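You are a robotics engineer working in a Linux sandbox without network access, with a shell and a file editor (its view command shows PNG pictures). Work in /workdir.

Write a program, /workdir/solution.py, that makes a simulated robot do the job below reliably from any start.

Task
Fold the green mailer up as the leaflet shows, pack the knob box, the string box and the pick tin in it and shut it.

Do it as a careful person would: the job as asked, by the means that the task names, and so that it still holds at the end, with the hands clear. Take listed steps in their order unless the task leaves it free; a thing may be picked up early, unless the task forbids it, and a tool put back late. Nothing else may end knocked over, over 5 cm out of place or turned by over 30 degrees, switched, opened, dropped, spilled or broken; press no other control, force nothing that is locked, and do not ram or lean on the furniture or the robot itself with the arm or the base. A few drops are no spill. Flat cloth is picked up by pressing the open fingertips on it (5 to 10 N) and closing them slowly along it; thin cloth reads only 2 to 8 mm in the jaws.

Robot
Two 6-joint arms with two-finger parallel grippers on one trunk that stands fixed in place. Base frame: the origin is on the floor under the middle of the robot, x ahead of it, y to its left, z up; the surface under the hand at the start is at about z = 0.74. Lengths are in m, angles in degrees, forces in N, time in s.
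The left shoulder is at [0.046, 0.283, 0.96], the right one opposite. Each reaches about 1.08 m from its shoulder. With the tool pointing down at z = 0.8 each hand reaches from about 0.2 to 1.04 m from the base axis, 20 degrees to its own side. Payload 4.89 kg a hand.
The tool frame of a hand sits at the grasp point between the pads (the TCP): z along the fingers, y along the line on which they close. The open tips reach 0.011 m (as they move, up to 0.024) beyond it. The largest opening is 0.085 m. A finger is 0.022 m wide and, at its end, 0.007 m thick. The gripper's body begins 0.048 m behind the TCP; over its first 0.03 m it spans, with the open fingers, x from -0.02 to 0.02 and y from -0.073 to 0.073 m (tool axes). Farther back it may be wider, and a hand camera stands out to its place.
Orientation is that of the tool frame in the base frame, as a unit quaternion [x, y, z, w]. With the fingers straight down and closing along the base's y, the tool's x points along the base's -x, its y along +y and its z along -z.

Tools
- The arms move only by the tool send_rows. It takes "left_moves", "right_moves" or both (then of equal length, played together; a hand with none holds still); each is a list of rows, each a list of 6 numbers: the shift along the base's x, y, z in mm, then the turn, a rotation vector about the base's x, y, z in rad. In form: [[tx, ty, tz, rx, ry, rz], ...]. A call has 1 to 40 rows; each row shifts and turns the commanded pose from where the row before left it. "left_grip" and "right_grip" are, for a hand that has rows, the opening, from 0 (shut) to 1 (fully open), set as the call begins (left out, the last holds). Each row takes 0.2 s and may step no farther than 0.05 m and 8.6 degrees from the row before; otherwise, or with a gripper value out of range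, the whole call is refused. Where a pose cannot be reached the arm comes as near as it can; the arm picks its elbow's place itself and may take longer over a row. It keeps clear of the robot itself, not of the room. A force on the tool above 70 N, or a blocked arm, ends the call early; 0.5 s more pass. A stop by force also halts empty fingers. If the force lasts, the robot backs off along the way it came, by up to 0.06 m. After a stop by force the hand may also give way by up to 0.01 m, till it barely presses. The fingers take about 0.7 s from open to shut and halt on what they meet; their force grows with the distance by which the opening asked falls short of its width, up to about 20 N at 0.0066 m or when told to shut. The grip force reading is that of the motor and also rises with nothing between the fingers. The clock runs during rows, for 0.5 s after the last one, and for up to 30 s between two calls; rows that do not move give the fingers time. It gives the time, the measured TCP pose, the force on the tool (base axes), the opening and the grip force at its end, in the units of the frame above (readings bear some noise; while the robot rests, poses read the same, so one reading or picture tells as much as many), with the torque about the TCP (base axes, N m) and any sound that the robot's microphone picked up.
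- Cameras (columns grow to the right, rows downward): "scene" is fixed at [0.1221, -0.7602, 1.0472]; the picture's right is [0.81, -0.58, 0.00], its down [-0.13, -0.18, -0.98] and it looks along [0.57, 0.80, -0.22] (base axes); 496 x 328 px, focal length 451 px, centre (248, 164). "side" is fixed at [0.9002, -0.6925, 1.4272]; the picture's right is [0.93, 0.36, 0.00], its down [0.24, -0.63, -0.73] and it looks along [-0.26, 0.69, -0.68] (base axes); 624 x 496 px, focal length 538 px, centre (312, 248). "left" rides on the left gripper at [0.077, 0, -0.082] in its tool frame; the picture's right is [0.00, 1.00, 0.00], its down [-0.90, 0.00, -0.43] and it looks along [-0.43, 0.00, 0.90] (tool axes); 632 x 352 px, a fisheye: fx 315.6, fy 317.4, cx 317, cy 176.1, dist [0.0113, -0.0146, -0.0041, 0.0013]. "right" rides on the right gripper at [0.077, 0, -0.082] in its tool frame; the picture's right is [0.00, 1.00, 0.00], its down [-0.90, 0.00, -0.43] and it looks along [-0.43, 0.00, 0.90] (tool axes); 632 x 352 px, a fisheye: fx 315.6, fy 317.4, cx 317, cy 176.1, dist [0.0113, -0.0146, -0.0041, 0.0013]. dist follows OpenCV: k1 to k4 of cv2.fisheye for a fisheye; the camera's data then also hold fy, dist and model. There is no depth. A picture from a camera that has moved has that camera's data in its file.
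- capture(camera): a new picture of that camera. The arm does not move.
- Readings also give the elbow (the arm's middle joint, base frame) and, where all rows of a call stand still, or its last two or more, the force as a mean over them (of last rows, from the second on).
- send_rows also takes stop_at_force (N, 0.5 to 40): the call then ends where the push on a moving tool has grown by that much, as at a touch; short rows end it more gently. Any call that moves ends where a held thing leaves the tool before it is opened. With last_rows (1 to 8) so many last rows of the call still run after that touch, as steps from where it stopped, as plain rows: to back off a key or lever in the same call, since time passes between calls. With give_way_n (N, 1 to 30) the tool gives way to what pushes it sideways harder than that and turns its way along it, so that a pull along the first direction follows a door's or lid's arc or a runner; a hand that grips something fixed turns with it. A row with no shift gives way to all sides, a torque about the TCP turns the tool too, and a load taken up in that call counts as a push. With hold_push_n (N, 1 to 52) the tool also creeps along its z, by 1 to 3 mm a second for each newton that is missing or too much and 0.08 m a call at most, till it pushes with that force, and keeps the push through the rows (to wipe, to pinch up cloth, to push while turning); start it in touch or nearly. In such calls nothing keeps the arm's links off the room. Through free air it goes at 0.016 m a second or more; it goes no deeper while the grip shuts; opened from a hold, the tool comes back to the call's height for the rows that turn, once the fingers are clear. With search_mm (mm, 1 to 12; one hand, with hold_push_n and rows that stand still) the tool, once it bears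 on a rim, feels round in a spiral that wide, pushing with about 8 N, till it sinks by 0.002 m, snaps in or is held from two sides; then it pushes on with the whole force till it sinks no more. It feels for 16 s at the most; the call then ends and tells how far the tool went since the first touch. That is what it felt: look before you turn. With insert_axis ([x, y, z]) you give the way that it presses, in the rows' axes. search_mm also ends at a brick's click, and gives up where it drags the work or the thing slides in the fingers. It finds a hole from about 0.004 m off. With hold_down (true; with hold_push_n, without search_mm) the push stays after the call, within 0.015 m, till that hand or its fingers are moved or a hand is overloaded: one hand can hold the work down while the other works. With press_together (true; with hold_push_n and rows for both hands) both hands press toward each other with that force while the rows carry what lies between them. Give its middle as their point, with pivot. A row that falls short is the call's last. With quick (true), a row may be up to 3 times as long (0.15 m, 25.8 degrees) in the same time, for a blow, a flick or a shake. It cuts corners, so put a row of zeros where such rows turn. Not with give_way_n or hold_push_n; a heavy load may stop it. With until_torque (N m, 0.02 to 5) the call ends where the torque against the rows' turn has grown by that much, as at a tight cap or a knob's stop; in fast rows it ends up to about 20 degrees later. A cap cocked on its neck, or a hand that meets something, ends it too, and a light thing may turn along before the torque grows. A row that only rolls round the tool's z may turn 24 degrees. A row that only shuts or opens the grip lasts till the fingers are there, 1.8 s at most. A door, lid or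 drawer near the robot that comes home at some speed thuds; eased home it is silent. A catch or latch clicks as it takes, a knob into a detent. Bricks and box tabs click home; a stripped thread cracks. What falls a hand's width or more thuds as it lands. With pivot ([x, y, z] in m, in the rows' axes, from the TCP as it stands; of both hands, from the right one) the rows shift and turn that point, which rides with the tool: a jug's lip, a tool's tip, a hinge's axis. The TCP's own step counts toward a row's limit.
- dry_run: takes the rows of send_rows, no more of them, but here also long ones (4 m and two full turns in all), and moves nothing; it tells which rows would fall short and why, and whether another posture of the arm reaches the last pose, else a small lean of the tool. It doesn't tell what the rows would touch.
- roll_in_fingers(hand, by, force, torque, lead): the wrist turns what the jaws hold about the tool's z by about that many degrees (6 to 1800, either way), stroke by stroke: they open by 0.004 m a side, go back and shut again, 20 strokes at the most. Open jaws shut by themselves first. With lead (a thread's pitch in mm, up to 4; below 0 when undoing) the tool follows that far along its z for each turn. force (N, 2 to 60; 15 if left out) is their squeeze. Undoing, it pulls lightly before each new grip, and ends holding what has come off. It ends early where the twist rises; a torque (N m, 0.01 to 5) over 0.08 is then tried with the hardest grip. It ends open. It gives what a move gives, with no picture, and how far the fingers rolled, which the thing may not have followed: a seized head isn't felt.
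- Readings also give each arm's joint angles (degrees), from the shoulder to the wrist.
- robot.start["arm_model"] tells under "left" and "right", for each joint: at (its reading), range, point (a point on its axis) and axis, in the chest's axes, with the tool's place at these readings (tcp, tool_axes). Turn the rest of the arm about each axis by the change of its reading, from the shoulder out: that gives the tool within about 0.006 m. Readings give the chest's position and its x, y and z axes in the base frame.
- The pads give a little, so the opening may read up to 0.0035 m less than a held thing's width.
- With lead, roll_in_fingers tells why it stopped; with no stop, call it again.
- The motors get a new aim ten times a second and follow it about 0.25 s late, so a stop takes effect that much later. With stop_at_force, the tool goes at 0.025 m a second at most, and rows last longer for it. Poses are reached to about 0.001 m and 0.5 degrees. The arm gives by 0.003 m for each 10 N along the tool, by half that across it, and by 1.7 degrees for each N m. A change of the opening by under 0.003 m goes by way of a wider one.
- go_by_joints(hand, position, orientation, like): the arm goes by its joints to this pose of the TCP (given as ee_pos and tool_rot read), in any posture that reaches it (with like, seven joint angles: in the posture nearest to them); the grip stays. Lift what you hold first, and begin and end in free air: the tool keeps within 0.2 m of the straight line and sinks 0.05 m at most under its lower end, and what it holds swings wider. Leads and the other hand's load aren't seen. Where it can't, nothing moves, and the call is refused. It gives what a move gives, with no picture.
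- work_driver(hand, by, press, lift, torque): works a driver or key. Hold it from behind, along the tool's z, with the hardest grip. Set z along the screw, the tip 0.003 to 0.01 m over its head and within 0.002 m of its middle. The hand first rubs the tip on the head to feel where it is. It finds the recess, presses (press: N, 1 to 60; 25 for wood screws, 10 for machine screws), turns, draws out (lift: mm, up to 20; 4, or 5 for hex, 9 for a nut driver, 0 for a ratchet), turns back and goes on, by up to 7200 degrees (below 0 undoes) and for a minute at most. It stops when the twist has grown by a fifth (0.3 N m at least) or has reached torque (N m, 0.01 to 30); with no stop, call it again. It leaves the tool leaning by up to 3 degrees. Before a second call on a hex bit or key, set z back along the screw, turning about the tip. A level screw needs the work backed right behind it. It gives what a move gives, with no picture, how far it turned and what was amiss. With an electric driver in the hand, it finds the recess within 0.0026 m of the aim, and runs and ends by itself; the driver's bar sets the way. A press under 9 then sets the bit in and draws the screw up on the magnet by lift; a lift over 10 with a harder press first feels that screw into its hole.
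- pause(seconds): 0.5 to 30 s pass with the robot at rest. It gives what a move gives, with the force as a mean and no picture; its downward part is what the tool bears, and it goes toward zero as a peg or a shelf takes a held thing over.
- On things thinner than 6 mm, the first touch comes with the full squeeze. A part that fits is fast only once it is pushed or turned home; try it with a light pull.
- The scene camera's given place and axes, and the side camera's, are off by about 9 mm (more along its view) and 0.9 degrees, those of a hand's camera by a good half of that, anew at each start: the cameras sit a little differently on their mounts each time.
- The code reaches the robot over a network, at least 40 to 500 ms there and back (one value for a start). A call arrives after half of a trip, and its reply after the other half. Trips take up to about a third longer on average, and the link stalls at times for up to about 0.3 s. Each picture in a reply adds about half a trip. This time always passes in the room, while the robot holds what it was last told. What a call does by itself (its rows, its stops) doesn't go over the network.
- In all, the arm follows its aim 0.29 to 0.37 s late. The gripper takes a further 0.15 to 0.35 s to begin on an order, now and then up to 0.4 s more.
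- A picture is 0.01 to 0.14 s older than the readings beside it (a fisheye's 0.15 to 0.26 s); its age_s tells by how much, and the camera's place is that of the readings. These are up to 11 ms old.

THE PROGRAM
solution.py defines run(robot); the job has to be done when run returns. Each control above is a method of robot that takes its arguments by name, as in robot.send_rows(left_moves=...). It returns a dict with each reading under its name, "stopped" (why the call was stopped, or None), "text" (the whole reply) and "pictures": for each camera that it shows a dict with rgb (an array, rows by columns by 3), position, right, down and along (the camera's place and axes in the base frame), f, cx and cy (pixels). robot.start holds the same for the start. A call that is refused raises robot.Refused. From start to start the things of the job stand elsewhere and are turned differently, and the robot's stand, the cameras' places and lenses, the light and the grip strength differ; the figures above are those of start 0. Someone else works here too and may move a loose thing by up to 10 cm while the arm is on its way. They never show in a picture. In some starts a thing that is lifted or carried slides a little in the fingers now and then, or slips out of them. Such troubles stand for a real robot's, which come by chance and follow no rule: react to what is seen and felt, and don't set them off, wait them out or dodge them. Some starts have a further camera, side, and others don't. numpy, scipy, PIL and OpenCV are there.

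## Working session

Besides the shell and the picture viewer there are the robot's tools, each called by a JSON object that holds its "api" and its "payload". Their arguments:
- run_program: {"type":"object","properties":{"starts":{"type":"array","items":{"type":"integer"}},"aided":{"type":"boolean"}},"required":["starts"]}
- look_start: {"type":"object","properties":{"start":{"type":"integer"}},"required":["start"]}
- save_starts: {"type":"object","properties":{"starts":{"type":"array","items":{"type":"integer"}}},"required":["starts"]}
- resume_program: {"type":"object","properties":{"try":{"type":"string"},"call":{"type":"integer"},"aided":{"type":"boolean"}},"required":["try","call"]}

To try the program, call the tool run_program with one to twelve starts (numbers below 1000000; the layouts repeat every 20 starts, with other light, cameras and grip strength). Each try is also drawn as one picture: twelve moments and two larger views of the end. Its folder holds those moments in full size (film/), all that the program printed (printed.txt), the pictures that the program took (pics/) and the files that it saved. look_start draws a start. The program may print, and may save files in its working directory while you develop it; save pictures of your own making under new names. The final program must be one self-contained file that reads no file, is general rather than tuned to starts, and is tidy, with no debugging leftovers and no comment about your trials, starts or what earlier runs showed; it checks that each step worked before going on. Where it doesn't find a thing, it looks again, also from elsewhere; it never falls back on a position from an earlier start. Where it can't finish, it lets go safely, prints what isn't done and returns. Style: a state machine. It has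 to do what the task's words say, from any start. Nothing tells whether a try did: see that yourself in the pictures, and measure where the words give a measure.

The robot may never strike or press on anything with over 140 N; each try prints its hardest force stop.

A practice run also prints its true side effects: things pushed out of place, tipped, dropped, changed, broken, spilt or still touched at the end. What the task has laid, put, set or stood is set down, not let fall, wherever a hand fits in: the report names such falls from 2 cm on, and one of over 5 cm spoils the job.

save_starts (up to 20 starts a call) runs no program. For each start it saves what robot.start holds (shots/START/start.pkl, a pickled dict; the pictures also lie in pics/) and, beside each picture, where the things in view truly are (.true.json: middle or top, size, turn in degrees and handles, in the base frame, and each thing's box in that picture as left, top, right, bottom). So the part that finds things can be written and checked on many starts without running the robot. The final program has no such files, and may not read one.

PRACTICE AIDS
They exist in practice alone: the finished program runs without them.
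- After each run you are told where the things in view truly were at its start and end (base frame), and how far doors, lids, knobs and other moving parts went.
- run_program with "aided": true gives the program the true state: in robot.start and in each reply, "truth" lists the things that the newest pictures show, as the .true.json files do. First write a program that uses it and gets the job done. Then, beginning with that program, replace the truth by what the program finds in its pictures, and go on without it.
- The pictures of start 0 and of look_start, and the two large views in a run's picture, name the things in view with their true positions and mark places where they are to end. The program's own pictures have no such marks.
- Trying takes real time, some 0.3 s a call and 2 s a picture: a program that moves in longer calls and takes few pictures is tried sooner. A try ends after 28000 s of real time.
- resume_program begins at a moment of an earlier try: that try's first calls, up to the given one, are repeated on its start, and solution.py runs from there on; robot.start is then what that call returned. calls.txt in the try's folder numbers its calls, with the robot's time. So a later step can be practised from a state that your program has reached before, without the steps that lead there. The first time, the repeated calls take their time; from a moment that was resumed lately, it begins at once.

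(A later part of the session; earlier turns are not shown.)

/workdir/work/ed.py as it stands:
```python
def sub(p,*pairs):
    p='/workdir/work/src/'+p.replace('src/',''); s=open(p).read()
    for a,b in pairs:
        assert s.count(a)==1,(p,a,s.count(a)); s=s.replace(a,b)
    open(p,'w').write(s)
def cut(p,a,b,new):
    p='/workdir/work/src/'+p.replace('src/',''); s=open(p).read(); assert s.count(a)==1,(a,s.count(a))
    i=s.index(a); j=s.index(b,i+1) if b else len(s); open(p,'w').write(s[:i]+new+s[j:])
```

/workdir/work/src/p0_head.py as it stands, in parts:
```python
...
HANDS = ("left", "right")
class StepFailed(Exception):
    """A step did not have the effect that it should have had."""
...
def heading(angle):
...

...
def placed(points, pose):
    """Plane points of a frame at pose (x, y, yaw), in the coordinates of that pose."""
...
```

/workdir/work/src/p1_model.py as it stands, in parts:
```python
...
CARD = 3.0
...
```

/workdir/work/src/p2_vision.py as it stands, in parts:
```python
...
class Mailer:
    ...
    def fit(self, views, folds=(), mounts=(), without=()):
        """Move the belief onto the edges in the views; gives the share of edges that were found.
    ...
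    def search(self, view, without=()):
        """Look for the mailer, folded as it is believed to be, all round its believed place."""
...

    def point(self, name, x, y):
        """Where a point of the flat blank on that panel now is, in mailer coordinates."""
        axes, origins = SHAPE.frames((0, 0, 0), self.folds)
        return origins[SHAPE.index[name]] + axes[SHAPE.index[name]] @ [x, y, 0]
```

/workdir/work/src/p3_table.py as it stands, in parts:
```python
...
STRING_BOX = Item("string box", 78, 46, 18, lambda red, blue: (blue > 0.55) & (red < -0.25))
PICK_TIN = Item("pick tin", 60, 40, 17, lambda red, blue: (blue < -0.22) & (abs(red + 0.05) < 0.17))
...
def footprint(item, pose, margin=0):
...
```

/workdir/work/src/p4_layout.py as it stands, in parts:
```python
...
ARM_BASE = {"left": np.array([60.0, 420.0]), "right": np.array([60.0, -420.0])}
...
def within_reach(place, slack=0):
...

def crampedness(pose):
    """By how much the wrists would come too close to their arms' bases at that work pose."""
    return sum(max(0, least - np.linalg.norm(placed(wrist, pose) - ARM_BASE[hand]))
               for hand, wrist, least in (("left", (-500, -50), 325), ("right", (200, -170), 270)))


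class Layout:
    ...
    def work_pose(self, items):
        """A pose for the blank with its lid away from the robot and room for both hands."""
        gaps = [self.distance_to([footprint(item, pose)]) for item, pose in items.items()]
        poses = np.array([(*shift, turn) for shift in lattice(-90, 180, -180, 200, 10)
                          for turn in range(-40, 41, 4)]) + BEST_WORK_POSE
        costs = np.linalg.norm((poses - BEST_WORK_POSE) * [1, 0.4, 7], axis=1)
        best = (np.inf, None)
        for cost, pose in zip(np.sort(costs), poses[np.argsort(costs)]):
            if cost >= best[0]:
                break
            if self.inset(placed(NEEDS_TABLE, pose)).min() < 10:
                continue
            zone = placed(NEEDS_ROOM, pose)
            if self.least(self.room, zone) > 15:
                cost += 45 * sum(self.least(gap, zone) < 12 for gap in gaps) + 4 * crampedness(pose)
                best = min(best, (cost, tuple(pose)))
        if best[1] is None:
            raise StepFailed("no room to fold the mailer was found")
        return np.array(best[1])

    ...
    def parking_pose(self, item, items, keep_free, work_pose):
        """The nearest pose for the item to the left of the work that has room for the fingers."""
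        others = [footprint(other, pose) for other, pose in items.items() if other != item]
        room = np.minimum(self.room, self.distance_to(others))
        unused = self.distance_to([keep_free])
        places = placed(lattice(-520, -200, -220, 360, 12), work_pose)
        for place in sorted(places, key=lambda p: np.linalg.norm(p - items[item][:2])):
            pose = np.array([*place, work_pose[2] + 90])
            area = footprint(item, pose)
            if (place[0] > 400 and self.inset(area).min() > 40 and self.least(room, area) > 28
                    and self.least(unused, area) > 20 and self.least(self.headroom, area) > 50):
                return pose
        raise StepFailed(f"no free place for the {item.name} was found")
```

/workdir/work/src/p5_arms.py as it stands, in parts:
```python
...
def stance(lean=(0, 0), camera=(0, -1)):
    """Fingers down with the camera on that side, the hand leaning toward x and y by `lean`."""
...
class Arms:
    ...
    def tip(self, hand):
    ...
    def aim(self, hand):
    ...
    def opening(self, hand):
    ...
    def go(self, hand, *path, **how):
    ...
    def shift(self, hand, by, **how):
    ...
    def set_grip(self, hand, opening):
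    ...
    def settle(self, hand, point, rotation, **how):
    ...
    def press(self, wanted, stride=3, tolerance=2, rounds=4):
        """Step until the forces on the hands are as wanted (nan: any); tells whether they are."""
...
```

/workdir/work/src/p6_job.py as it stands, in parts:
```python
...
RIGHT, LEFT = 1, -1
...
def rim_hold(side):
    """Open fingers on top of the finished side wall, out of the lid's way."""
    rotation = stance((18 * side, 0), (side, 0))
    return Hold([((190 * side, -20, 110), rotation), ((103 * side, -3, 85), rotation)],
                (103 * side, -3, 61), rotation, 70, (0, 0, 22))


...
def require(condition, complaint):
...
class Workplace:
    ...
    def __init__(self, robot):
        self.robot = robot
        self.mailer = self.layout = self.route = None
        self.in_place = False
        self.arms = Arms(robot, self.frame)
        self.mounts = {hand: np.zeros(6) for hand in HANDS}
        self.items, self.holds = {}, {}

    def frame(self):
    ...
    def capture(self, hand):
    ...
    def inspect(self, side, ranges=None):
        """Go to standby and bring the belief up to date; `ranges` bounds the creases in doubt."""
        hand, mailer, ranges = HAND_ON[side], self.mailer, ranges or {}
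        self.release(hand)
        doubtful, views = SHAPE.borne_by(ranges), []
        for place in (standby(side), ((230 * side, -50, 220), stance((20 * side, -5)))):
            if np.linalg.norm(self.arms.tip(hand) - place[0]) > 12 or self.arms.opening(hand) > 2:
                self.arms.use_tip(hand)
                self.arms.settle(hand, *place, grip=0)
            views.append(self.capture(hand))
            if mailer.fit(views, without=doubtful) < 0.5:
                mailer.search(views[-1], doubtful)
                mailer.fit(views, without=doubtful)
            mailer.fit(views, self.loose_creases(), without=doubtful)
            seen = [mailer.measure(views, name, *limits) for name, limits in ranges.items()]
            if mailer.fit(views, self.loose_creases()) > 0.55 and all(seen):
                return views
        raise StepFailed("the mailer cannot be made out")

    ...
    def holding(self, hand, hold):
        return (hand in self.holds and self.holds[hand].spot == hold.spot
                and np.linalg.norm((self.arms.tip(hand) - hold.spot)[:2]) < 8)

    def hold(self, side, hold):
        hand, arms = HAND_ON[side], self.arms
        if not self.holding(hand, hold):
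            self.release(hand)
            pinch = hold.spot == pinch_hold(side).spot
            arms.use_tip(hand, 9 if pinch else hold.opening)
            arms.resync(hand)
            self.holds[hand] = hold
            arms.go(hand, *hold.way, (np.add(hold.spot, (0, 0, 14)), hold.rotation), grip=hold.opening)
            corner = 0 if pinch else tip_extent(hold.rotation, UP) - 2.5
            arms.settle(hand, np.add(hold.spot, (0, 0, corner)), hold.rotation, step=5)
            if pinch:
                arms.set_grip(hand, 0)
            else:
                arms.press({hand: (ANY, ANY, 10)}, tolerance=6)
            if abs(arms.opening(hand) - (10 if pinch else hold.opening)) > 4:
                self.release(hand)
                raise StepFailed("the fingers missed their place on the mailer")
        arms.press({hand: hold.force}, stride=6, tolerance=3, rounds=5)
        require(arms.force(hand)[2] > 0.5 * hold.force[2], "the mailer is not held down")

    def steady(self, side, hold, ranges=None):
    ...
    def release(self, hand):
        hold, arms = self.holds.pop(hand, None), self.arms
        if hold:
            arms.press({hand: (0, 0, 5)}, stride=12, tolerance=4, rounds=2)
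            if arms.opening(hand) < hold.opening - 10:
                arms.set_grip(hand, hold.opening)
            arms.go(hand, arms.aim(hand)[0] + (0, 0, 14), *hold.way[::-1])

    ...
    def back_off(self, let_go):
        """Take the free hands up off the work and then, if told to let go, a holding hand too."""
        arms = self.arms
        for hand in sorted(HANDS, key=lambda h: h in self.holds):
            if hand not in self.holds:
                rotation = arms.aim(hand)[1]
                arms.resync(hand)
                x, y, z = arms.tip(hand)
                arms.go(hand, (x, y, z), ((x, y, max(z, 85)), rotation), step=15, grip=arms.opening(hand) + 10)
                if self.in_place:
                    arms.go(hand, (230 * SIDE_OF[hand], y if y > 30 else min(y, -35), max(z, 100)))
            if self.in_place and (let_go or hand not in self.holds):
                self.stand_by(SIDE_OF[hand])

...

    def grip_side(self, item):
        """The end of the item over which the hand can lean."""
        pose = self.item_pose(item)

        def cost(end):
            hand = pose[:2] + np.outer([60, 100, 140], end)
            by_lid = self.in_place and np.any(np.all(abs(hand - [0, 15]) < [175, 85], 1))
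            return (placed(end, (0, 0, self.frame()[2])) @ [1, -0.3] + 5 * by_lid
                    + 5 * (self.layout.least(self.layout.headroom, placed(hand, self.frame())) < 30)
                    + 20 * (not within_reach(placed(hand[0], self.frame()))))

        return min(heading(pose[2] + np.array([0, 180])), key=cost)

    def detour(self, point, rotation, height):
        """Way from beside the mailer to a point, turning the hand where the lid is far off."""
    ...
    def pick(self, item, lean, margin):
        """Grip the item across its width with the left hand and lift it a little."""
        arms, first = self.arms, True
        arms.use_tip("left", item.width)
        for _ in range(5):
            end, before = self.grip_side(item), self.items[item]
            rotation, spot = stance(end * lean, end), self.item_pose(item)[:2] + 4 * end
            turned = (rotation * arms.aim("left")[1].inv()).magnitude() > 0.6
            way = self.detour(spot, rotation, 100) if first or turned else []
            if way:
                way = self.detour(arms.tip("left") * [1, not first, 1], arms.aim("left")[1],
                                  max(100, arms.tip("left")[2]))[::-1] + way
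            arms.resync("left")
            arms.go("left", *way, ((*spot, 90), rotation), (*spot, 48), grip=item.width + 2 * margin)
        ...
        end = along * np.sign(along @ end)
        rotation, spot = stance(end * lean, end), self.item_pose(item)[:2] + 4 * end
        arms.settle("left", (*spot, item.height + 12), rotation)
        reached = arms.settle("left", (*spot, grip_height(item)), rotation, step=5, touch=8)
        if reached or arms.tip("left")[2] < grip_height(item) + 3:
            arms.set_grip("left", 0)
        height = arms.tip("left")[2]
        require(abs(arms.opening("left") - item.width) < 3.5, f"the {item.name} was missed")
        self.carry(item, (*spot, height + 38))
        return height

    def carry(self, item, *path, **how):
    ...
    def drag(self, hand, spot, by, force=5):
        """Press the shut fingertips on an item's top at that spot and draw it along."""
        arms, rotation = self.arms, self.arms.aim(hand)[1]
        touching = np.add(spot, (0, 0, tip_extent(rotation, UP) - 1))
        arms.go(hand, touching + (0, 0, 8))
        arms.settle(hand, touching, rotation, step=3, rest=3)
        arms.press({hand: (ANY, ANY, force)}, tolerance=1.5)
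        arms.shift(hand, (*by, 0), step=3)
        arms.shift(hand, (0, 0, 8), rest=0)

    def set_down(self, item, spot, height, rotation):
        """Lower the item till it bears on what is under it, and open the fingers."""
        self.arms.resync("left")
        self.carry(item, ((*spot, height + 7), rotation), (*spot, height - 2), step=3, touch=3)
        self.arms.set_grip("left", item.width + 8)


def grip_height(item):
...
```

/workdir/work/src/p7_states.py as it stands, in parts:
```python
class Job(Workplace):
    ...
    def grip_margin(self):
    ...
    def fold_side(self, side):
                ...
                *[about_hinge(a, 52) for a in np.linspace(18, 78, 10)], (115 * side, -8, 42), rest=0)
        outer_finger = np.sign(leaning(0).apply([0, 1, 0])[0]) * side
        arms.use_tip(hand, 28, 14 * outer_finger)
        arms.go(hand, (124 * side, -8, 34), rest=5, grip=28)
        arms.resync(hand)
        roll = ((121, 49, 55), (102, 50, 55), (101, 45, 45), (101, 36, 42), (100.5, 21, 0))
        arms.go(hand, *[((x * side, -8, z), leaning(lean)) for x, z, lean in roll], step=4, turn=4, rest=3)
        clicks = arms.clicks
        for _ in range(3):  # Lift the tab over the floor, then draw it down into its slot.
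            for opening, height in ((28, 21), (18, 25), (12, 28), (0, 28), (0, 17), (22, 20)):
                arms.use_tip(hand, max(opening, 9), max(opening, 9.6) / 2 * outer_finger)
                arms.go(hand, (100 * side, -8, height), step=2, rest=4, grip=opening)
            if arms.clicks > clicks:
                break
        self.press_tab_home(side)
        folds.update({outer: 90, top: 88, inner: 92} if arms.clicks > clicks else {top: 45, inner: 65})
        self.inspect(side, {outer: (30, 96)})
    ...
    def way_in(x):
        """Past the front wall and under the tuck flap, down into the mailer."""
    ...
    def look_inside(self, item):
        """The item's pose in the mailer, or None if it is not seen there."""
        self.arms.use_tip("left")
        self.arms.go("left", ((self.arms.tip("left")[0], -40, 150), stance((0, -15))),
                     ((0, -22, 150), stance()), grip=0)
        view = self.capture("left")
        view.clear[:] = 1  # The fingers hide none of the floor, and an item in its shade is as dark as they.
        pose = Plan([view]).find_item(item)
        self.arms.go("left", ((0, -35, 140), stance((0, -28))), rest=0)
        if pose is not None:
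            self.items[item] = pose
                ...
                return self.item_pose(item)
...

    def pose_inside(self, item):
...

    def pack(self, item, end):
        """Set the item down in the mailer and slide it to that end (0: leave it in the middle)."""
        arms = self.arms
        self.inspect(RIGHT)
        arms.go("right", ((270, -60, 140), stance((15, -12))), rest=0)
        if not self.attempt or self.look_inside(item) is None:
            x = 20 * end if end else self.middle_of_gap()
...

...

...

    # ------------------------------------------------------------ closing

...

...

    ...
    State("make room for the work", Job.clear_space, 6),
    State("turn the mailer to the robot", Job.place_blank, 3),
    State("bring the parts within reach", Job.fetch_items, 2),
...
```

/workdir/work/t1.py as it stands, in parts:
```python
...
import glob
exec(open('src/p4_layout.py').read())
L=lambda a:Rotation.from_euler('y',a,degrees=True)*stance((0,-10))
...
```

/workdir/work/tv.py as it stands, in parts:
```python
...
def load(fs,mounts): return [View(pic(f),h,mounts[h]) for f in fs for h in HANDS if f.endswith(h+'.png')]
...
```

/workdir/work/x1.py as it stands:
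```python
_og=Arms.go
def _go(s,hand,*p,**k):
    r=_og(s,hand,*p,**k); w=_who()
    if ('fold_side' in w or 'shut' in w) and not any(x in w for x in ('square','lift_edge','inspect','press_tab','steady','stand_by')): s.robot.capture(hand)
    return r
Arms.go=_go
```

View /workdir/work/a.png

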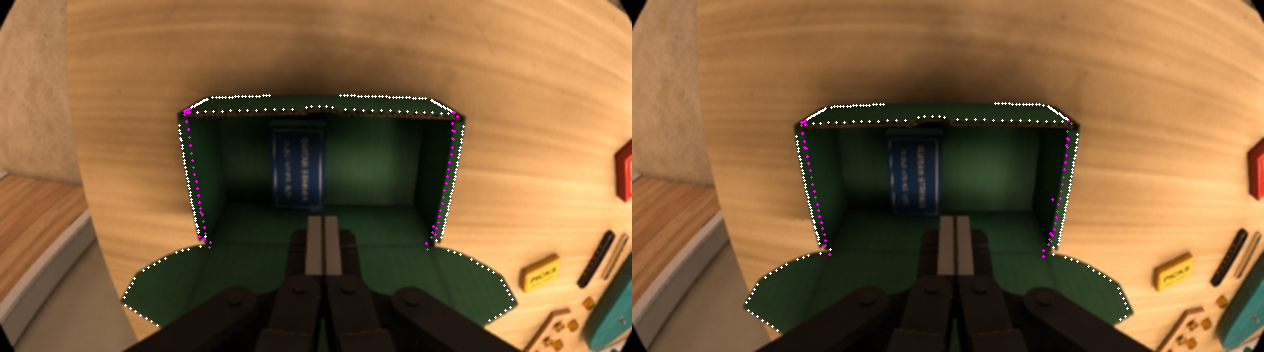

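```bash
cd /workdir/work; cat > e1.py <<'E'
from ed import *
sub('p4_layout.py',
('''def crampedness(pose):
    """By how much the wrists would come too close to their arms' bases at that work pose."""
    return sum(max(0, least - np.linalg.norm(placed(wrist, pose) - ARM_BASE[hand]))
               for hand, wrist, least in (("left", (-500, -50), 325), ("right", (200, -170), 270)))
''','''def too_close(hand, place, least):
    """By how much the place is nearer than that to the arm's base."""
    return max(0, least - np.linalg.norm(place - ARM_BASE[hand]))
'''),
('''                cost += 45 * sum(self.least(gap, zone) < 12 for gap in gaps) + 4 * crampedness(pose)
''','''                cost += (45 * sum(self.least(gap, zone) < 12 for gap in gaps)
                         + 4 * too_close("left", placed((-500, -50), pose), 325)
                         + 4 * too_close("right", placed((200, -170), pose), 270))
'''),
('''        for place in sorted(places, key=lambda p: np.linalg.norm(p - items[item][:2])):
''','''        costs = [np.linalg.norm(place - items[item][:2]) + 3 * too_close("left", place, 400) for place in places]
        for place in places[np.argsort(costs)]:
'''))
sub('p6_job.py',
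('''((103 * side, -3, 85), rotation)],
                (103 * side, -3, 61)''','''((101.5 * side, -3, 85), rotation)],
                (101.5 * side, -3, 61)'''),
('''            if mailer.fit(views, without=doubtful) < 0.5:
                mailer.search(views[-1], doubtful)
                mailer.fit(views, without=doubtful)
''','''            mailer.follow(views, doubtful)
'''),
('''and np.linalg.norm((self.arms.tip(hand) - hold.spot)[:2]) < 8)''','''and np.linalg.norm((self.arms.tip(hand) - hold.spot) * [1, 1, 0.5]) < 8.5)'''),
('''        require(arms.force(hand)[2] > 0.5 * hold.force[2], "the mailer is not held down")
''','''        if arms.force(hand)[2] < 0.5 * hold.force[2]:
            self.release(hand)
            raise StepFailed("the mailer is not held down")
'''),
('''            arms.press({hand: (0, 0, 5)}, stride=12, tolerance=4, rounds=2)
''','''            arms.press({hand: (0, 0, min(5, arms.force(hand)[2]))}, stride=12, tolerance=4, rounds=2)
'''),
('''        self.mailer = self.layout = self.route = None
''','''        self.mailer = self.layout = self.route = self.load = None
'''),
('''        arms = self.arms
        for hand in sorted(HANDS''','''        arms, load, self.load = self.arms, self.load, None
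        if load and abs(arms.opening("left") - load.width) < 4:
            self.set_down(load, arms.tip("left")[:2], grip_height(load), arms.aim("left")[1])
        for hand in sorted(HANDS'''),
('''    def grip_side(self, item):''','''    def grip_side(self, item, lean):'''),
('''                    + 20 * (not within_reach(placed(hand[0], self.frame()))))
''','''                    + 20 * (not within_reach(placed(hand[0], self.frame())))
                    + 0.4 * too_close("left", placed(pose[:2] + 5 * lean * end, self.frame()), 305))
'''),
('self.grip_side(item), self','self.grip_side(item, lean), self'),
('''        self.carry(item, (*spot, height + 38))
''','''        self.load = item
        self.carry(item, (*spot, height + 38))
'''),
('''        self.arms.set_grip("left", item.width + 8)
''','''        self.arms.set_grip("left", item.width + 8)
        self.load = None
'''))
sub('p2_vision.py',
('''    def point(self, name, x, y):''','''    def follow(self, views, without=()):
        """Bring the pose up to date, even if the mailer was moved; tells whether it was found."""
        if self.fit(views, without=without) > 0.5:
            return True
        nearby, score = self.pose, self.fit(views, without=without)
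        self.search(views[-1], without)
        found = self.fit(views, without=without)
        if found < score:
            self.pose = nearby
        return max(found, score) > 0.5

    def point(self, name, x, y):'''))
sub('p7_states.py',
('''        view = self.capture("left")
        view.clear''','''        view = self.capture("left")
        require(self.mailer.follow([view]), "the mailer cannot be made out")
        view.clear'''),
('''        self.inspect(RIGHT)
        if folds["lid"] < 60:
''','''        self.mailer.fit(self.inspect(LEFT) + self.inspect(RIGHT))
        if folds["lid"] < 60:
'''),
('Job.place_blank, 3)','Job.place_blank, 5)'))
cut('p7_states.py','    def pack(self, item, end):','    # ------------------------------------------------------------ closing','''    def watch_from_aside(self):
        self.inspect(RIGHT)
        self.arms.go("right", ((270, -60, 140), stance((15, -12))))

    def pack(self, item, end):
        """Set the item down in the mailer and push it to that end (0: leave it in the middle)."""
        arms = self.arms
        self.watch_from_aside()
        if not self.attempt or self.look_inside(item) is None:
            x = 20 * end if end else (self.gap[LEFT] + self.gap[RIGHT]) / 2
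            height = self.pick(item, 22, self.grip_margin())
            point, rotation = arms.aim("left")
            self.carry(item, *self.detour(point, rotation, point[2])[::-1], ((-260, -30, point[2]), stance((0, -22))))
            require(self.mailer.follow([self.capture("right")]), "the mailer cannot be made out")
            self.carry(item, (-170, -30, point[2]))
            self.carry(item, ((-150, -30, 92), stance((0, -30))), *self.way_in(x))
            self.set_down(item, (x, 1), height + CARD, stance((0, -22)))
            arms.go("left", *self.way_in(x)[::-1], rest=0)
        pose = self.pose_inside(item)
        if end:
            self.push_to_end(item, pose, end)
        arms.go("left", (-170, -40, 130), rest=0)

    def push_to_end(self, item, pose, end):
        arms = self.arms
        square = stance((0, -22), heading(-90 - 11 * end))  # Sets the finger's sloping back along the item.
        for _ in range(3):
            if pose[0] * end + item.width / 2 > 73:
                break
            start, stop = pose[0] - end * (item.width / 2 + 20), end * (66 - item.width)
            y = np.clip(pose[1] + 4, 0, 12)
            arms.go("left", *self.way_in(start), ((start, y, 12), square))
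            arms.settle("left", (stop, y, 12), square, step=5)
            arms.go("left", (stop - 5 * end, y, 12), *self.way_in(stop - 5 * end)[::-1], rest=0)
            pose = self.pose_inside(item)
        self.gap[end] = end * (footprint(item, pose)[:, 0] * end).min()
        require(self.gap[end] * end > 22, f"the {item.name} leaves no room in the middle")

    def close_up(self):
        """Draw the outer items toward the middle one, for the lid's wings come down beside them."""
        if self.attempt:
            self.watch_from_aside()
        for item, end in ((STRING_BOX, RIGHT), (PICK_TIN, LEFT)):
            for force in (5, 4, 7, None):
                pose = self.pose_inside(item)
                reach = (footprint(item, pose)[:, 0] * end).max()
                if reach < 76 or force is None:
                    break
                x, by = pose[0] - 10 * end, end * (69 - reach)
                self.arms.go("left", *self.way_in(x), rest=0)
                self.drag("left", (x, np.clip(pose[1] + 8, 0, 14), CARD + item.height), (by, 0), force)
                self.arms.go("left", *self.way_in(x + by)[::-1], rest=0)
            require(reach < 82, f"the {item.name} lies in the way of the lid")
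        self.arms.go("left", (-170, -40, 130), rest=0)

''')
sub('p6_job.py',('self.items, self.holds = {}, {}','self.items, self.holds, self.gap = {}, {}, {}'),('arms.shift(hand, (*by, 0), step=3)','arms.shift(hand, (*by, 0), step=2.5)'))
E
python e1.py && python mk.py --fails 5 --extra x1.py; python sw.py 043 | sed 's/ F[0-9]*B*[0-9]*//; s/[FB]E[0-9]*//g; s/O[0-9]*//g' | awk '{n=split($0,a,"|"); printf "%s roll:%s n=%d %s\n",$1,a[6],n-6,($0~/CLICK/?"ok":"NO")}' | tr '\n' ';'; grep -c FAIL /workdir/runs/043*/log.txt | tr '\n' ' '
```

```text
100r0@230: roll:27.7 I59T98F91  n=7 ok;100l0@298: roll:28.8 I55T99  n=14 ok;102r0@229: roll:28.9 I53T99  n=12 ok;102l0@306: roll:28.2 I58T98  n=19 ok;105r0@209: roll:29.5 I56T98  n=7 ok;105l0@275: roll:28.2 I58T98  n=8 ok;106r0@253: roll:28.7 I55T99  n=7 ok;106l0@320: roll:28.7 I54T99  n=7 ok;107r0@213: roll:29.4 I55T99  n=12 ok;107l0@290: roll:30 I53T99  n=12 ok;108r0@215: roll:29.2 I54T99  n=18 ok;108l0@303: roll:28.2 I56T99  n=18 ok;112r0@244: roll:29.7 I54T99  n=7 ok;112l0@312: roll:28.1 I58T98  n=7 ok;113r0@215: roll:29.4 I55T99  n=12 ok;113l0@292: roll:28.7 I56T99  n=7 ok;114r0@197: roll:29.1 I55T99  n=6 ok;114l0@262: roll:30 I52T99  n=18 ok;117r0@244: roll:27.7 I56T99  n=18 ok;117l0@334: roll:27.9 I58T98  n=7 ok;118r0@236: roll:28.7 I57T98  n=6 ok;118l0@302: roll:30 I53T99  n=12 ok;119r0@215: roll:29.7 I52T99  n=12 ok;119l0@291: roll:29.1 I54T99  n=12 ok;/workdir/runs/043_start100/log.txt:1 /workdir/runs/043_start102/log.txt:3 /workdir/runs/043_start105/log.txt:0 /workdir/runs/043_start106/log.txt:6 /workdir/runs/043_start107/log.txt:0 /workdir/runs/043_start108/log.txt:1 /workdir/runs/043_start112/log.txt:0 /workdir/runs/043_start113/log.txt:0 /workdir/runs/043_start114/log.txt:0 /workdir/runs/043_start117/log.txt:4 /workdir/runs/043_start118/log.txt:0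 /workdir/runs/043_start119/log.txt:0 
```

```bash
cd /workdir/work; cat > e1.py <<'E'
from ed import *
sub('p2_vision.py',('''        if self.fit(views, without=without) > 0.5:
            return True
        nearby, score = self.pose, self.fit(views, without=without)
''','''        score = self.fit(views, without=without)
        if score > 0.5:
            return True
        nearby = self.pose
'''))
sub('p7_states.py',('for _ in range(3):  # Lift the tab','for _ in range(4):  # Lift the tab'))
E
python e1.py && python mk.py --fails 6 --extra x1.py; cp -r src bak/src_044
```

```text
(no output)
```

{"api": "run_program", "payload": {"starts": [201,202,203,204,205,206,209,210,211,215,216,217], "aided": true}}

```text
start 201: the program ran to its end; ended at 1185 s after 592 calls; force stops 0; side effects: none; picture: runs/044_start201/film.png
truly, at the start (base frame, m): green mailer middle [0.635, -0.074, 0.741], turned -100.0 degrees; knob box middle [0.542, 0.2, 0.751], turned -157.0 degrees; green mailer inside top [0.639, -0.075, 0.743], turned -100.0 degrees; string box middle [0.8, 0.252, 0.749], turned 34.0 degrees; pick tin middle [0.78, 0.137, 0.748], turned 134.0 degrees; green mailer right wall top middle [0.606, -0.234, 0.741], turned to -0.0 degrees (shut 90.0, open 0.0); green mailer right outer wall middle [0.612, -0.201, 0.741], turned to -0.0 degrees (shut 90.0, open 0.0); green mailer right inner wall middle [0.6, -0.267, 0.741], turned to -0.0 degrees (shut 90.0, open 0.0); green mailer right back ear middle [0.694, -0.204, 0.741], turned to 0.0 degrees (shut 90.0, open 0.0); green mailer right front ear middle [0.535, -0.175, 0.741], turned to -0.0 degrees (shut 90.0, open 0.0); tailpiece middle [0.66, 0.37, 0.746], turned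 -93.0 degrees; saddle bridge middle [0.66, 0.433, 0.747], turned -87.0 degrees; green mailer right lid wing middle [0.776, -0.211, 0.741], turned to 0.0 degrees (shut 90.0, open 0.0); green mailer back wall middle [0.716, -0.089, 0.741], turned to -0.0 degrees (shut 90.0, open 0.0); green mailer front wall middle [0.555, -0.059, 0.741], turned to 0.0 degrees (shut 90.0, open 0.0); green mailer lid middle [0.795, -0.103, 0.741], turned to -0.0 degrees (shut 90.0, open 0.0)
truly, at the end (base frame, m): green mailer middle [0.485, -0.066, 0.741], turned -87.0 degrees; knob box middle [0.491, -0.06, 0.754], turned -177.0 degrees; green mailer inside top [0.489, -0.066, 0.743], turned -87.0 degrees; string box middle [0.493, -0.109, 0.752], turned 0.0 degrees; pick tin middle [0.492, -0.018, 0.751], turned -178.0 degrees; green mailer right wall top middle [0.49, -0.161, 0.803], turned to 87.8 degrees (shut 90.0, open 0.0); green mailer left wall top middle [0.48, 0.029, 0.803], turned to 89.4 degrees (shut 90.0, open 0.0); green mailer right front ear middle [0.461, -0.163, 0.771], turned to 89.4 degrees (shut 90.0, open 0.0); green mailer right outer wall middle [0.491, -0.165, 0.772], turned to 89.5 degrees (shut 90.0, open 0.0); green mailer right lid wing middle [0.491, -0.152, 0.779], turned to 92.1 degrees (shut 90.0, open 0.0); green mailer left outer wall middle [0.48, 0.032, 0.772], turned to 89.6 degrees (shut 90.0, open 0.0); green mailer right inner wall middle [0.49, -0.157, 0.773], turned to 91.5 degrees (shut 90.0, open 0.0); green mailer left front ear middle [0.451, 0.027, 0.771], turned to 89.8 degrees (shut 90.0, open 0.0); green mailer left lid wing middle [0.482, 0.02, 0.779], turned to 92.0 degrees (shut 90.0, open 0.0); green mailer left inner wall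 middle [0.481, 0.025, 0.773], turned to 89.9 degrees (shut 90.0, open 0.0); green mailer right back ear middle [0.519, -0.16, 0.77], turned to 89.5 degrees (shut 90.0, open 0.0)
truly, parts that move: green mailer right wall top turns from 90 (shut) to 0 (open) degrees: -0 at the start, -0.3 to 98.8 on the way, 87.8 at the end; green mailer right outer wall turns from 90 (shut) to 0 (open) degrees: -0 at the start, -0.2 to 90.6 on the way, 89.5 at the end; green mailer right inner wall turns from 90 (shut) to 0 (open) degrees: -0 at the start, -0 to 110.8 on the way, 91.5 at the end; green mailer right back ear turns from 90 (shut) to 0 (open) degrees: 0 at the start, -66.2 to 171.4 on the way, 89.5 at the end; green mailer right front ear turns from 90 (shut) to 0 (open) degrees: -0 at the start, -75.3 to 169.5 on the way, 89.4 at the end; green mailer right lid wing turns from 90 (shut) to 0 (open) degrees: 0 at the start, 0 to 164.1 on the way, 92.1 at the end; green mailer back wall turns from 90 (shut) to 0 (open) degrees: -0 at the start, -0 to 159.1 on the way, 91.3 at the end; green mailer front wall turns from 90 (shut) to 0 (open) degrees: 0 at the start, 0 to 160.4 on the way, 89.1 at the end
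Could not lock the right side wall: the side wall did not lock.
undone []

start 202: the program ran to its end; ended at 48 s after 36 calls; force stops 0; side effects: none; picture: runs/044_start202/film.png
truly, at the start (base frame, m): green mailer middle [0.721, -0.076, 0.741], turned 75.0 degrees; knob box middle [0.962, -0.126, 0.751], turned -82.0 degrees; green mailer inside top [0.717, -0.074, 0.743], turned 75.0 degrees; string box middle [0.679, 0.175, 0.749], turned 74.0 degrees; pick tin middle [0.913, 0.027, 0.748], turned -16.0 degrees; green mailer right lid wing middle [0.592, 0.072, 0.741], turned to 0.0 degrees (shut 90.0, open 0.0); green mailer right back ear middle [0.673, 0.059, 0.741], turned to 0.0 degrees (shut 90.0, open 0.0); green mailer tuck flap middle [0.49, -0.014, 0.741], turned to -0.0 degrees (shut 90.0, open 0.0); green mailer left lid wing middle [0.536, -0.139, 0.741], turned to 0.0 degrees (shut 90.0, open 0.0); green mailer left back ear middle [0.613, -0.168, 0.741], turned to 0.0 degrees (shut 90.0, open 0.0); green mailer lid middle [0.564, -0.033, 0.741], turned to -0.0 degrees (shut 90.0, open 0.0); green mailer left wall top middle [0.679, -0.233, 0.741], turned to -0.0 degrees (shut 90.0, open 0.0); green mailer left inner wall middle [0.67, -0.265, 0.741], turned to -0.0 degrees (shut 90.0, open 0.0); green mailer left outer wall middle [0.687, -0.2, 0.741], turned to -0.0 degrees (shut 90.0, open 0.0); green mailer right inner wall middle [0.772, 0.114, 0.741], turned to -0.0 degrees (shut 90.0, open 0.0); green mailer right wall top middle [0.763, 0.082, 0.741], turned to -0.0 degrees (shut 90.0, open 0.0)
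truly, at the end (base frame, m): green mailer middle [0.721, -0.076, 0.741], turned 75.0 degrees; knob box middle [0.962, -0.126, 0.751], turned -82.0 degrees; green mailer inside top [0.717, -0.074, 0.743], turned 75.0 degrees; string box middle [0.679, 0.175, 0.749], turned 74.0 degrees; pick tin middle [0.913, 0.027, 0.748], turned -16.0 degrees; green mailer left wall top middle [0.679, -0.233, 0.741], turned to -0.0 degrees (shut 90.0, open 0.0); green mailer left outer wall middle [0.687, -0.2, 0.741], turned to -0.0 degrees (shut 90.0, open 0.0); green mailer left inner wall middle [0.67, -0.265, 0.741], turned to -0.0 degrees (shut 90.0, open 0.0); green mailer left back ear middle [0.613, -0.168, 0.741], turned to 0.0 degrees (shut 90.0, open 0.0); green mailer left front ear middle [0.768, -0.21, 0.741], turned to -0.0 degrees (shut 90.0, open 0.0); green mailer right inner wall middle [0.772, 0.114, 0.741], turned to -0.0 degrees (shut 90.0, open 0.0); green mailer right back ear middle [0.673, 0.059, 0.741], turned to 0.0 degrees (shut 90.0, open 0.0); green mailer right lid wing middle [0.592, 0.072, 0.741], turned to 0.0 degrees (shut 90.0, open 0.0); green mailer left lid wing middle [0.536, -0.139, 0.741], turned to 0.0 degrees (shut 90.0, open 0.0); green mailer right wall top middle [0.763, 0.082, 0.741], turned to -0.0 degrees (shut 90.0, open 0.0); green mailer back wall middle [0.641, -0.054, 0.741], turned to -0.0 degrees (shut 90.0, open 0.0)
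truly, parts that move: green mailer right lid wing turns from 90 (shut) to 0 (open) degrees: 0 at the start, 0 to 0 on the way, 0 at the end; green mailer right back ear turns from 90 (shut) to 0 (open) degrees: 0 at the start, 0 to 0 on the way, 0 at the end; green mailer tuck flap turns from 90 (shut) to 0 (open) degrees: -0 at the start, -0 to -0 on the way, -0 at the end; green mailer left lid wing turns from 90 (shut) to 0 (open) degrees: 0 at the start, 0 to 0 on the way, 0 at the end; green mailer left back ear turns from 90 (shut) to 0 (open) degrees: 0 at the start, 0 to 0 on the way, 0 at the end; green mailer lid turns from 90 (shut) to 0 (open) degrees: -0 at the start, -0 to -0 on the way, -0 at the end; green mailer left wall top turns from 90 (shut) to 0 (open) degrees: -0 at the start, -0 to -0 on the way, -0 at the end; green mailer left inner wall turns from 90 (shut) to 0 (open) degrees: -0 at the start, -0 to -0 on the way, -0 at the end
Could not find the mailer and the parts: the string box is not to be seen.
Could not find the mailer and the parts: the string box is not to be seen.
Could not find the mailer and the parts: the string box is not to be seen.
undone ['find the mailer and the parts']

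start 203: the program ran to its end; ended at 1181 s after 572 calls; force stops 1, the hardest at 73 N; side effects: none; picture: runs/044_start203/film.png
truly, at the start (base frame, m): green mailer middle [0.614, -0.218, 0.741], turned -22.0 degrees; knob box middle [0.462, 0.084, 0.751], turned -78.0 degrees; green mailer inside top [0.616, -0.214, 0.743], turned -22.0 degrees; string box middle [0.442, 0.206, 0.749], turned -22.0 degrees; pick tin middle [0.8, 0.121, 0.748], turned 50.0 degrees; thumbwheel middle [0.69, 0.26, 0.765], turned -90.0 degrees; thumbwheel middle [0.73, 0.26, 0.765], turned -90.0 degrees; tailpiece middle [0.56, 0.27, 0.746], turned -93.0 degrees; thumbwheel block middle [0.73, 0.26, 0.754], turned -90.0 degrees; switch tip middle [0.77, 0.26, 0.763], turned -90.0 degrees; dome knob middle [0.66, 0.333, 0.749], turned -90.0 degrees; saddle bridge middle [0.56, 0.333, 0.747], turned -87.0 degrees; dome knob middle [0.718, 0.333, 0.749], turned -90.0 degrees; green mailer tuck flap middle [0.703, 0.004, 0.741], turned to -0.0 degrees (shut 90.0, open 0.0); green mailer left lid wing middle [0.573, -0.026, 0.741], turned to 0.0 degrees (shut 90.0, open 0.0); green mailer right front ear middle [0.693, -0.336, 0.741], turned to -0.0 degrees (shut 90.0, open 0.0)
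truly, at the end (base frame, m): green mailer middle [0.495, -0.163, 0.741], turned -84.0 degrees; knob box middle [0.501, -0.159, 0.754], turned 6.0 degrees; green mailer inside top [0.499, -0.163, 0.743], turned -84.0 degrees; string box middle [0.509, -0.209, 0.752], turned 4.0 degrees; pick tin middle [0.501, -0.116, 0.751], turned 6.0 degrees; green mailer right wall top middle [0.506, -0.258, 0.803], turned to 88.3 degrees (shut 90.0, open 0.0); green mailer left wall top middle [0.484, -0.069, 0.803], turned to 86.1 degrees (shut 90.0, open 0.0); green mailer right front ear middle [0.477, -0.261, 0.771], turned to 89.4 degrees (shut 90.0, open 0.0); green mailer right outer wall middle [0.506, -0.261, 0.772], turned to 89.5 degrees (shut 90.0, open 0.0); green mailer right inner wall middle [0.505, -0.254, 0.773], turned to 91.0 degrees (shut 90.0, open 0.0); green mailer left front ear middle [0.455, -0.072, 0.771], turned to 90.0 degrees (shut 90.0, open 0.0); green mailer left outer wall middle [0.484, -0.065, 0.772], turned to 89.6 degrees (shut 90.0, open 0.0); green mailer right lid wing middle [0.506, -0.247, 0.778], turned to 97.3 degrees (shut 90.0, open 0.0); green mailer left inner wall middle [0.485, -0.072, 0.773], turned to 93.2 degrees (shut 90.0, open 0.0); green mailer left lid wing middle [0.487, -0.077, 0.778], turned to 91.5 degrees (shut 90.0, open 0.0); green mailer right back ear middle [0.534, -0.254, 0.77], turned to 89.5 degrees (shut 90.0, open 0.0)
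truly, parts that move: green mailer tuck flap turns from 90 (shut) to 0 (open) degrees: -0 at the start, -0 to 114.5 on the way, 88.3 at the end; green mailer left lid wing turns from 90 (shut) to 0 (open) degrees: 0 at the start, -0.1 to 170.1 on the way, 91.5 at the end; green mailer right front ear turns from 90 (shut) to 0 (open) degrees: -0 at the start, -68 to 168.5 on the way, 89.4 at the end; green mailer front wall turns from 90 (shut) to 0 (open) degrees: 0 at the start, -0.4 to 158.1 on the way, 89.2 at the end; green mailer right outer wall turns from 90 (shut) to 0 (open) degrees: -0 at the start, -0.2 to 90.5 on the way, 89.5 at the end; green mailer left front ear turns from 90 (shut) to 0 (open) degrees: -0 at the start, -68 to 172 on the way, 90 at the end; green mailer left wall top turns from 90 (shut) to 0 (open) degrees: -0 at the start, -0.2 to 98.6 on the way, 86.1 at the end; green mailer left outer wall turns from 90 (shut) to 0 (open) degrees: -0 at the start, -0.2 to 90.4 on the way, 89.6 at the end
Could not lock the left side wall: a move was stopped (stopped in row 7 (left hand): the force on the tool passed its limit at 73 N (the readings are from after the stop); the commanded pose is now the measured one).
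undone []

start 204: the program ran to its end; ended at 344 s after 170 calls; force stops 0; side effects: none; picture: runs/044_start204/film.png
truly, at the start (base frame, m): green mailer middle [0.61, -0.15, 0.741], turned 58.0 degrees; knob box middle [0.558, 0.242, 0.751], turned 15.0 degrees; green mailer inside top [0.606, -0.148, 0.743], turned 58.0 degrees; string box middle [0.712, 0.243, 0.749], turned -102.0 degrees; pick tin middle [0.753, 0.131, 0.748], turned 79.0 degrees; saddle bridge middle [0.66, 0.383, 0.747], turned -87.0 degrees; dome knob middle [0.76, 0.383, 0.749], turned -90.0 degrees; tailpiece middle [0.66, 0.32, 0.746], turned -93.0 degrees; thumbwheel middle [0.79, 0.31, 0.765], turned -90.0 degrees; dome knob middle [0.818, 0.383, 0.749], turned -90.0 degrees; thumbwheel middle [0.83, 0.31, 0.765], turned -90.0 degrees; thumbwheel block middle [0.83, 0.31, 0.754], turned -90.0 degrees; green mailer back wall middle [0.54, -0.107, 0.741], turned to -0.0 degrees (shut 90.0, open 0.0); dome knob middle [0.876, 0.383, 0.749], turned -90.0 degrees; switch tip middle [0.87, 0.31, 0.763], turned -90.0 degrees; green mailer left back ear middle [0.479, -0.208, 0.741], turned to 0.0 degrees (shut 90.0, open 0.0)
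truly, at the end (base frame, m): green mailer middle [0.493, -0.131, 0.742], turned -83.0 degrees; knob box middle [0.558, 0.242, 0.751], turned 15.0 degrees; green mailer inside top [0.497, -0.13, 0.743], turned -83.0 degrees; string box middle [0.712, 0.243, 0.749], turned -102.0 degrees; pick tin middle [0.753, 0.131, 0.748], turned 79.0 degrees; green mailer left front ear middle [0.416, -0.025, 0.77], turned to -31.5 degrees (shut 90.0, open 0.0); green mailer right front ear middle [0.443, -0.251, 0.77], turned to -31.5 degrees (shut 90.0, open 0.0); green mailer left inner wall middle [0.471, 0.064, 0.742], turned to 0.1 degrees (shut 90.0, open 0.0); green mailer right inner wall middle [0.516, -0.325, 0.742], turned to 0.1 degrees (shut 90.0, open 0.0); green mailer left wall top middle [0.474, 0.031, 0.742], turned to -0.1 degrees (shut 90.0, open 0.0); green mailer right wall top middle [0.512, -0.292, 0.742], turned to -0.2 degrees (shut 90.0, open 0.0); green mailer left outer wall middle [0.478, -0.003, 0.742], turned to 0.1 degrees (shut 90.0, open 0.0); green mailer right outer wall middle [0.508, -0.259, 0.742], turned to 0.1 degrees (shut 90.0, open 0.0); green mailer left back ear middle [0.56, -0.005, 0.742], turned to 0.3 degrees (shut 90.0, open 0.0); green mailer right back ear middle [0.587, -0.238, 0.742], turned to 0.3 degrees (shut 90.0, open 0.0); green mailer front wall middle [0.441, -0.137, 0.772], turned to 88.9 degrees (shut 90.0, open 0.0)
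truly, parts that move: green mailer back wall turns from 90 (shut) to 0 (open) degrees: -0 at the start, -0.1 to 0.1 on the way, -0 at the end; green mailer left back ear turns from 90 (shut) to 0 (open) degrees: 0 at the start, 0 to 0.3 on the way, 0.3 at the end; green mailer left outer wall turns from 90 (shut) to 0 (open) degrees: -0 at the start, -0.1 to 0.1 on the way, 0.1 at the end; green mailer lid turns from 90 (shut) to 0 (open) degrees: -0 at the start, -0.1 to 22.8 on the way, 22.8 at the end; green mailer left lid wing turns from 90 (shut) to 0 (open) degrees: 0 at the start, -0.1 to 0.4 on the way, 0.4 at the end; green mailer left inner wall turns from 90 (shut) to 0 (open) degrees: -0 at the start, -0 to 0.2 on the way, 0.1 at the end; green mailer left wall top turns from 90 (shut) to 0 (open) degrees: -0 at the start, -0.2 to -0 on the way, -0.1 at the end; green mailer right lid wing turns from 90 (shut) to 0 (open) degrees: 0 at the start, -0.1 to 0.4 on the way, 0.3 at the end
Could not raise the back wall: the back wall did not come off the table.
Could not raise the back wall: the back wall did not come off the table.
Could not raise the back wall: the back wall did not come off the table.
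undone ['raise the back wall']

start 205: the program ran to its end; ended at 924 s after 410 calls; force stops 0; side effects: none; picture: runs/044_start205/film.png
truly, at the start (base frame, m): green mailer middle [0.509, -0.044, 0.741], turned -144.0 degrees; knob box middle [0.568, 0.183, 0.751], turned -51.0 degrees; green mailer inside top [0.512, -0.047, 0.743], turned -144.0 degrees; string box middle [0.419, 0.13, 0.749], turned -63.0 degrees; pick tin middle [0.777, 0.044, 0.748], turned 73.0 degrees; green mailer tuck flap middle [0.651, -0.236, 0.741], turned to -0.0 degrees (shut 90.0, open 0.0); green mailer lid middle [0.606, -0.174, 0.741], turned to -0.0 degrees (shut 90.0, open 0.0); green mailer left lid wing middle [0.694, -0.11, 0.741], turned to 0.0 degrees (shut 90.0, open 0.0); thumbwheel middle [0.69, 0.26, 0.765], turned -90.0 degrees; green mailer right lid wing middle [0.517, -0.239, 0.741], turned to 0.0 degrees (shut 90.0, open 0.0); leaflet middle [0.917, -0.162, 0.888], turned -99.0 degrees; green mailer back wall middle [0.558, -0.11, 0.741], turned to -0.0 degrees (shut 90.0, open 0.0); tailpiece middle [0.56, 0.27, 0.746], turned -93.0 degrees; thumbwheel middle [0.73, 0.26, 0.765], turned -90.0 degrees; dome knob middle [0.66, 0.333, 0.749], turned -90.0 degrees; green mailer left back ear middle [0.652, -0.039, 0.741], turned to 0.0 degrees (shut 90.0, open 0.0)
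truly, at the end (base frame, m): green mailer middle [0.479, -0.116, 0.741], turned -88.0 degrees; knob box middle [0.568, 0.183, 0.751], turned -51.0 degrees; green mailer inside top [0.483, -0.116, 0.743], turned -88.0 degrees; string box middle [0.428, 0.283, 0.749], turned 4.0 degrees; pick tin middle [0.807, 0.096, 0.748], turned -176.0 degrees; green mailer left lid wing middle [0.529, -0.005, 0.852], turned to 0.1 degrees (shut 90.0, open 0.0); green mailer right lid wing middle [0.537, -0.223, 0.852], turned to 0.5 degrees (shut 90.0, open 0.0); green mailer left wall top middle [0.476, -0.021, 0.803], turned to 87.6 degrees (shut 90.0, open 0.0); green mailer right wall top middle [0.483, -0.211, 0.803], turned to 89.4 degrees (shut 90.0, open 0.0); green mailer left front ear middle [0.447, -0.022, 0.771], turned to 89.4 degrees (shut 90.0, open 0.0); green mailer left outer wall middle [0.476, -0.018, 0.772], turned to 89.5 degrees (shut 90.0, open 0.0); green mailer right front ear middle [0.454, -0.212, 0.771], turned to 89.4 degrees (shut 90.0, open 0.0); green mailer right outer wall middle [0.483, -0.215, 0.772], turned to 89.5 degrees (shut 90.0, open 0.0); green mailer left inner wall middle [0.476, -0.025, 0.773], turned to 91.7 degrees (shut 90.0, open 0.0); green mailer right inner wall middle [0.483, -0.208, 0.773], turned to 89.9 degrees (shut 90.0, open 0.0); green mailer left back ear middle [0.505, -0.02, 0.771], turned to 89.4 degrees (shut 90.0, open 0.0)
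truly, parts that move: green mailer tuck flap turns from 90 (shut) to 0 (open) degrees: -0 at the start, -0 to 88.7 on the way, 43.4 at the end; green mailer lid turns from 90 (shut) to 0 (open) degrees: -0 at the start, -9.5 to 20.6 on the way, -0.2 at the end; green mailer left lid wing turns from 90 (shut) to 0 (open) degrees: 0 at the start, 0 to 0.4 on the way, 0.1 at the end; green mailer right lid wing turns from 90 (shut) to 0 (open) degrees: 0 at the start, -0.2 to 0.7 on the way, 0.5 at the end; green mailer back wall turns from 90 (shut) to 0 (open) degrees: -0 at the start, -0.1 to 156.6 on the way, 88.6 at the end; green mailer left back ear turns from 90 (shut) to 0 (open) degrees: 0 at the start, -56 to 168.5 on the way, 89.4 at the end; green mailer right back ear turns from 90 (shut) to 0 (open) degrees: 0 at the start, -56 to 165.9 on the way, 89.4 at the end; green mailer front wall turns from 90 (shut) to 0 (open) degrees: 0 at the start, 0 to 158.2 on the way, 90 at the end
Could not pack the string box: the left hand did not get where it was sent.
Could not pack the string box: the left hand did not get where it was sent.
Could not pack the string box: the left hand did not get where it was sent.
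Could not pack the string box: the left hand did not get where it was sent.
Could not take the hands away: the left hand did not get where it was sent.
Could not pack the string box: the left hand did not get where it was sent.
Could not take the hands away: the left hand did not get where it was sent.
Could not pack the string box: the left hand did not get where it was sent.
undone ['pack the string box']

start 206: the program ran to its end; ended at 454 s after 208 calls; force stops 0; side effects: none; picture: runs/044_start206/film.png
truly, at the start (base frame, m): green mailer middle [0.66, -0.083, 0.741], turned 71.0 degrees; knob box middle [0.459, 0.192, 0.751], turned -141.0 degrees; green mailer inside top [0.656, -0.082, 0.743], turned 71.0 degrees; string box middle [0.489, 0.293, 0.749], turned -105.0 degrees; pick tin middle [0.725, 0.19, 0.748], turned -100.0 degrees; thumbwheel middle [0.69, 0.36, 0.765], turned -90.0 degrees; thumbwheel middle [0.73, 0.36, 0.765], turned -90.0 degrees; switch tip middle [0.77, 0.36, 0.763], turned -90.0 degrees; thumbwheel block middle [0.73, 0.36, 0.754], turned -90.0 degrees; dome knob middle [0.718, 0.433, 0.749], turned -90.0 degrees; dome knob middle [0.66, 0.433, 0.749], turned -90.0 degrees; dome knob middle [0.776, 0.433, 0.749], turned -90.0 degrees; tailpiece middle [0.56, 0.37, 0.746], turned -93.0 degrees; green mailer left outer wall middle [0.618, -0.205, 0.741], turned to -0.0 degrees (shut 90.0, open 0.0); green mailer left front ear middle [0.698, -0.22, 0.741], turned to -0.0 degrees (shut 90.0, open 0.0); green mailer left wall top middle [0.607, -0.237, 0.741], turned to -0.0 degrees (shut 90.0, open 0.0)
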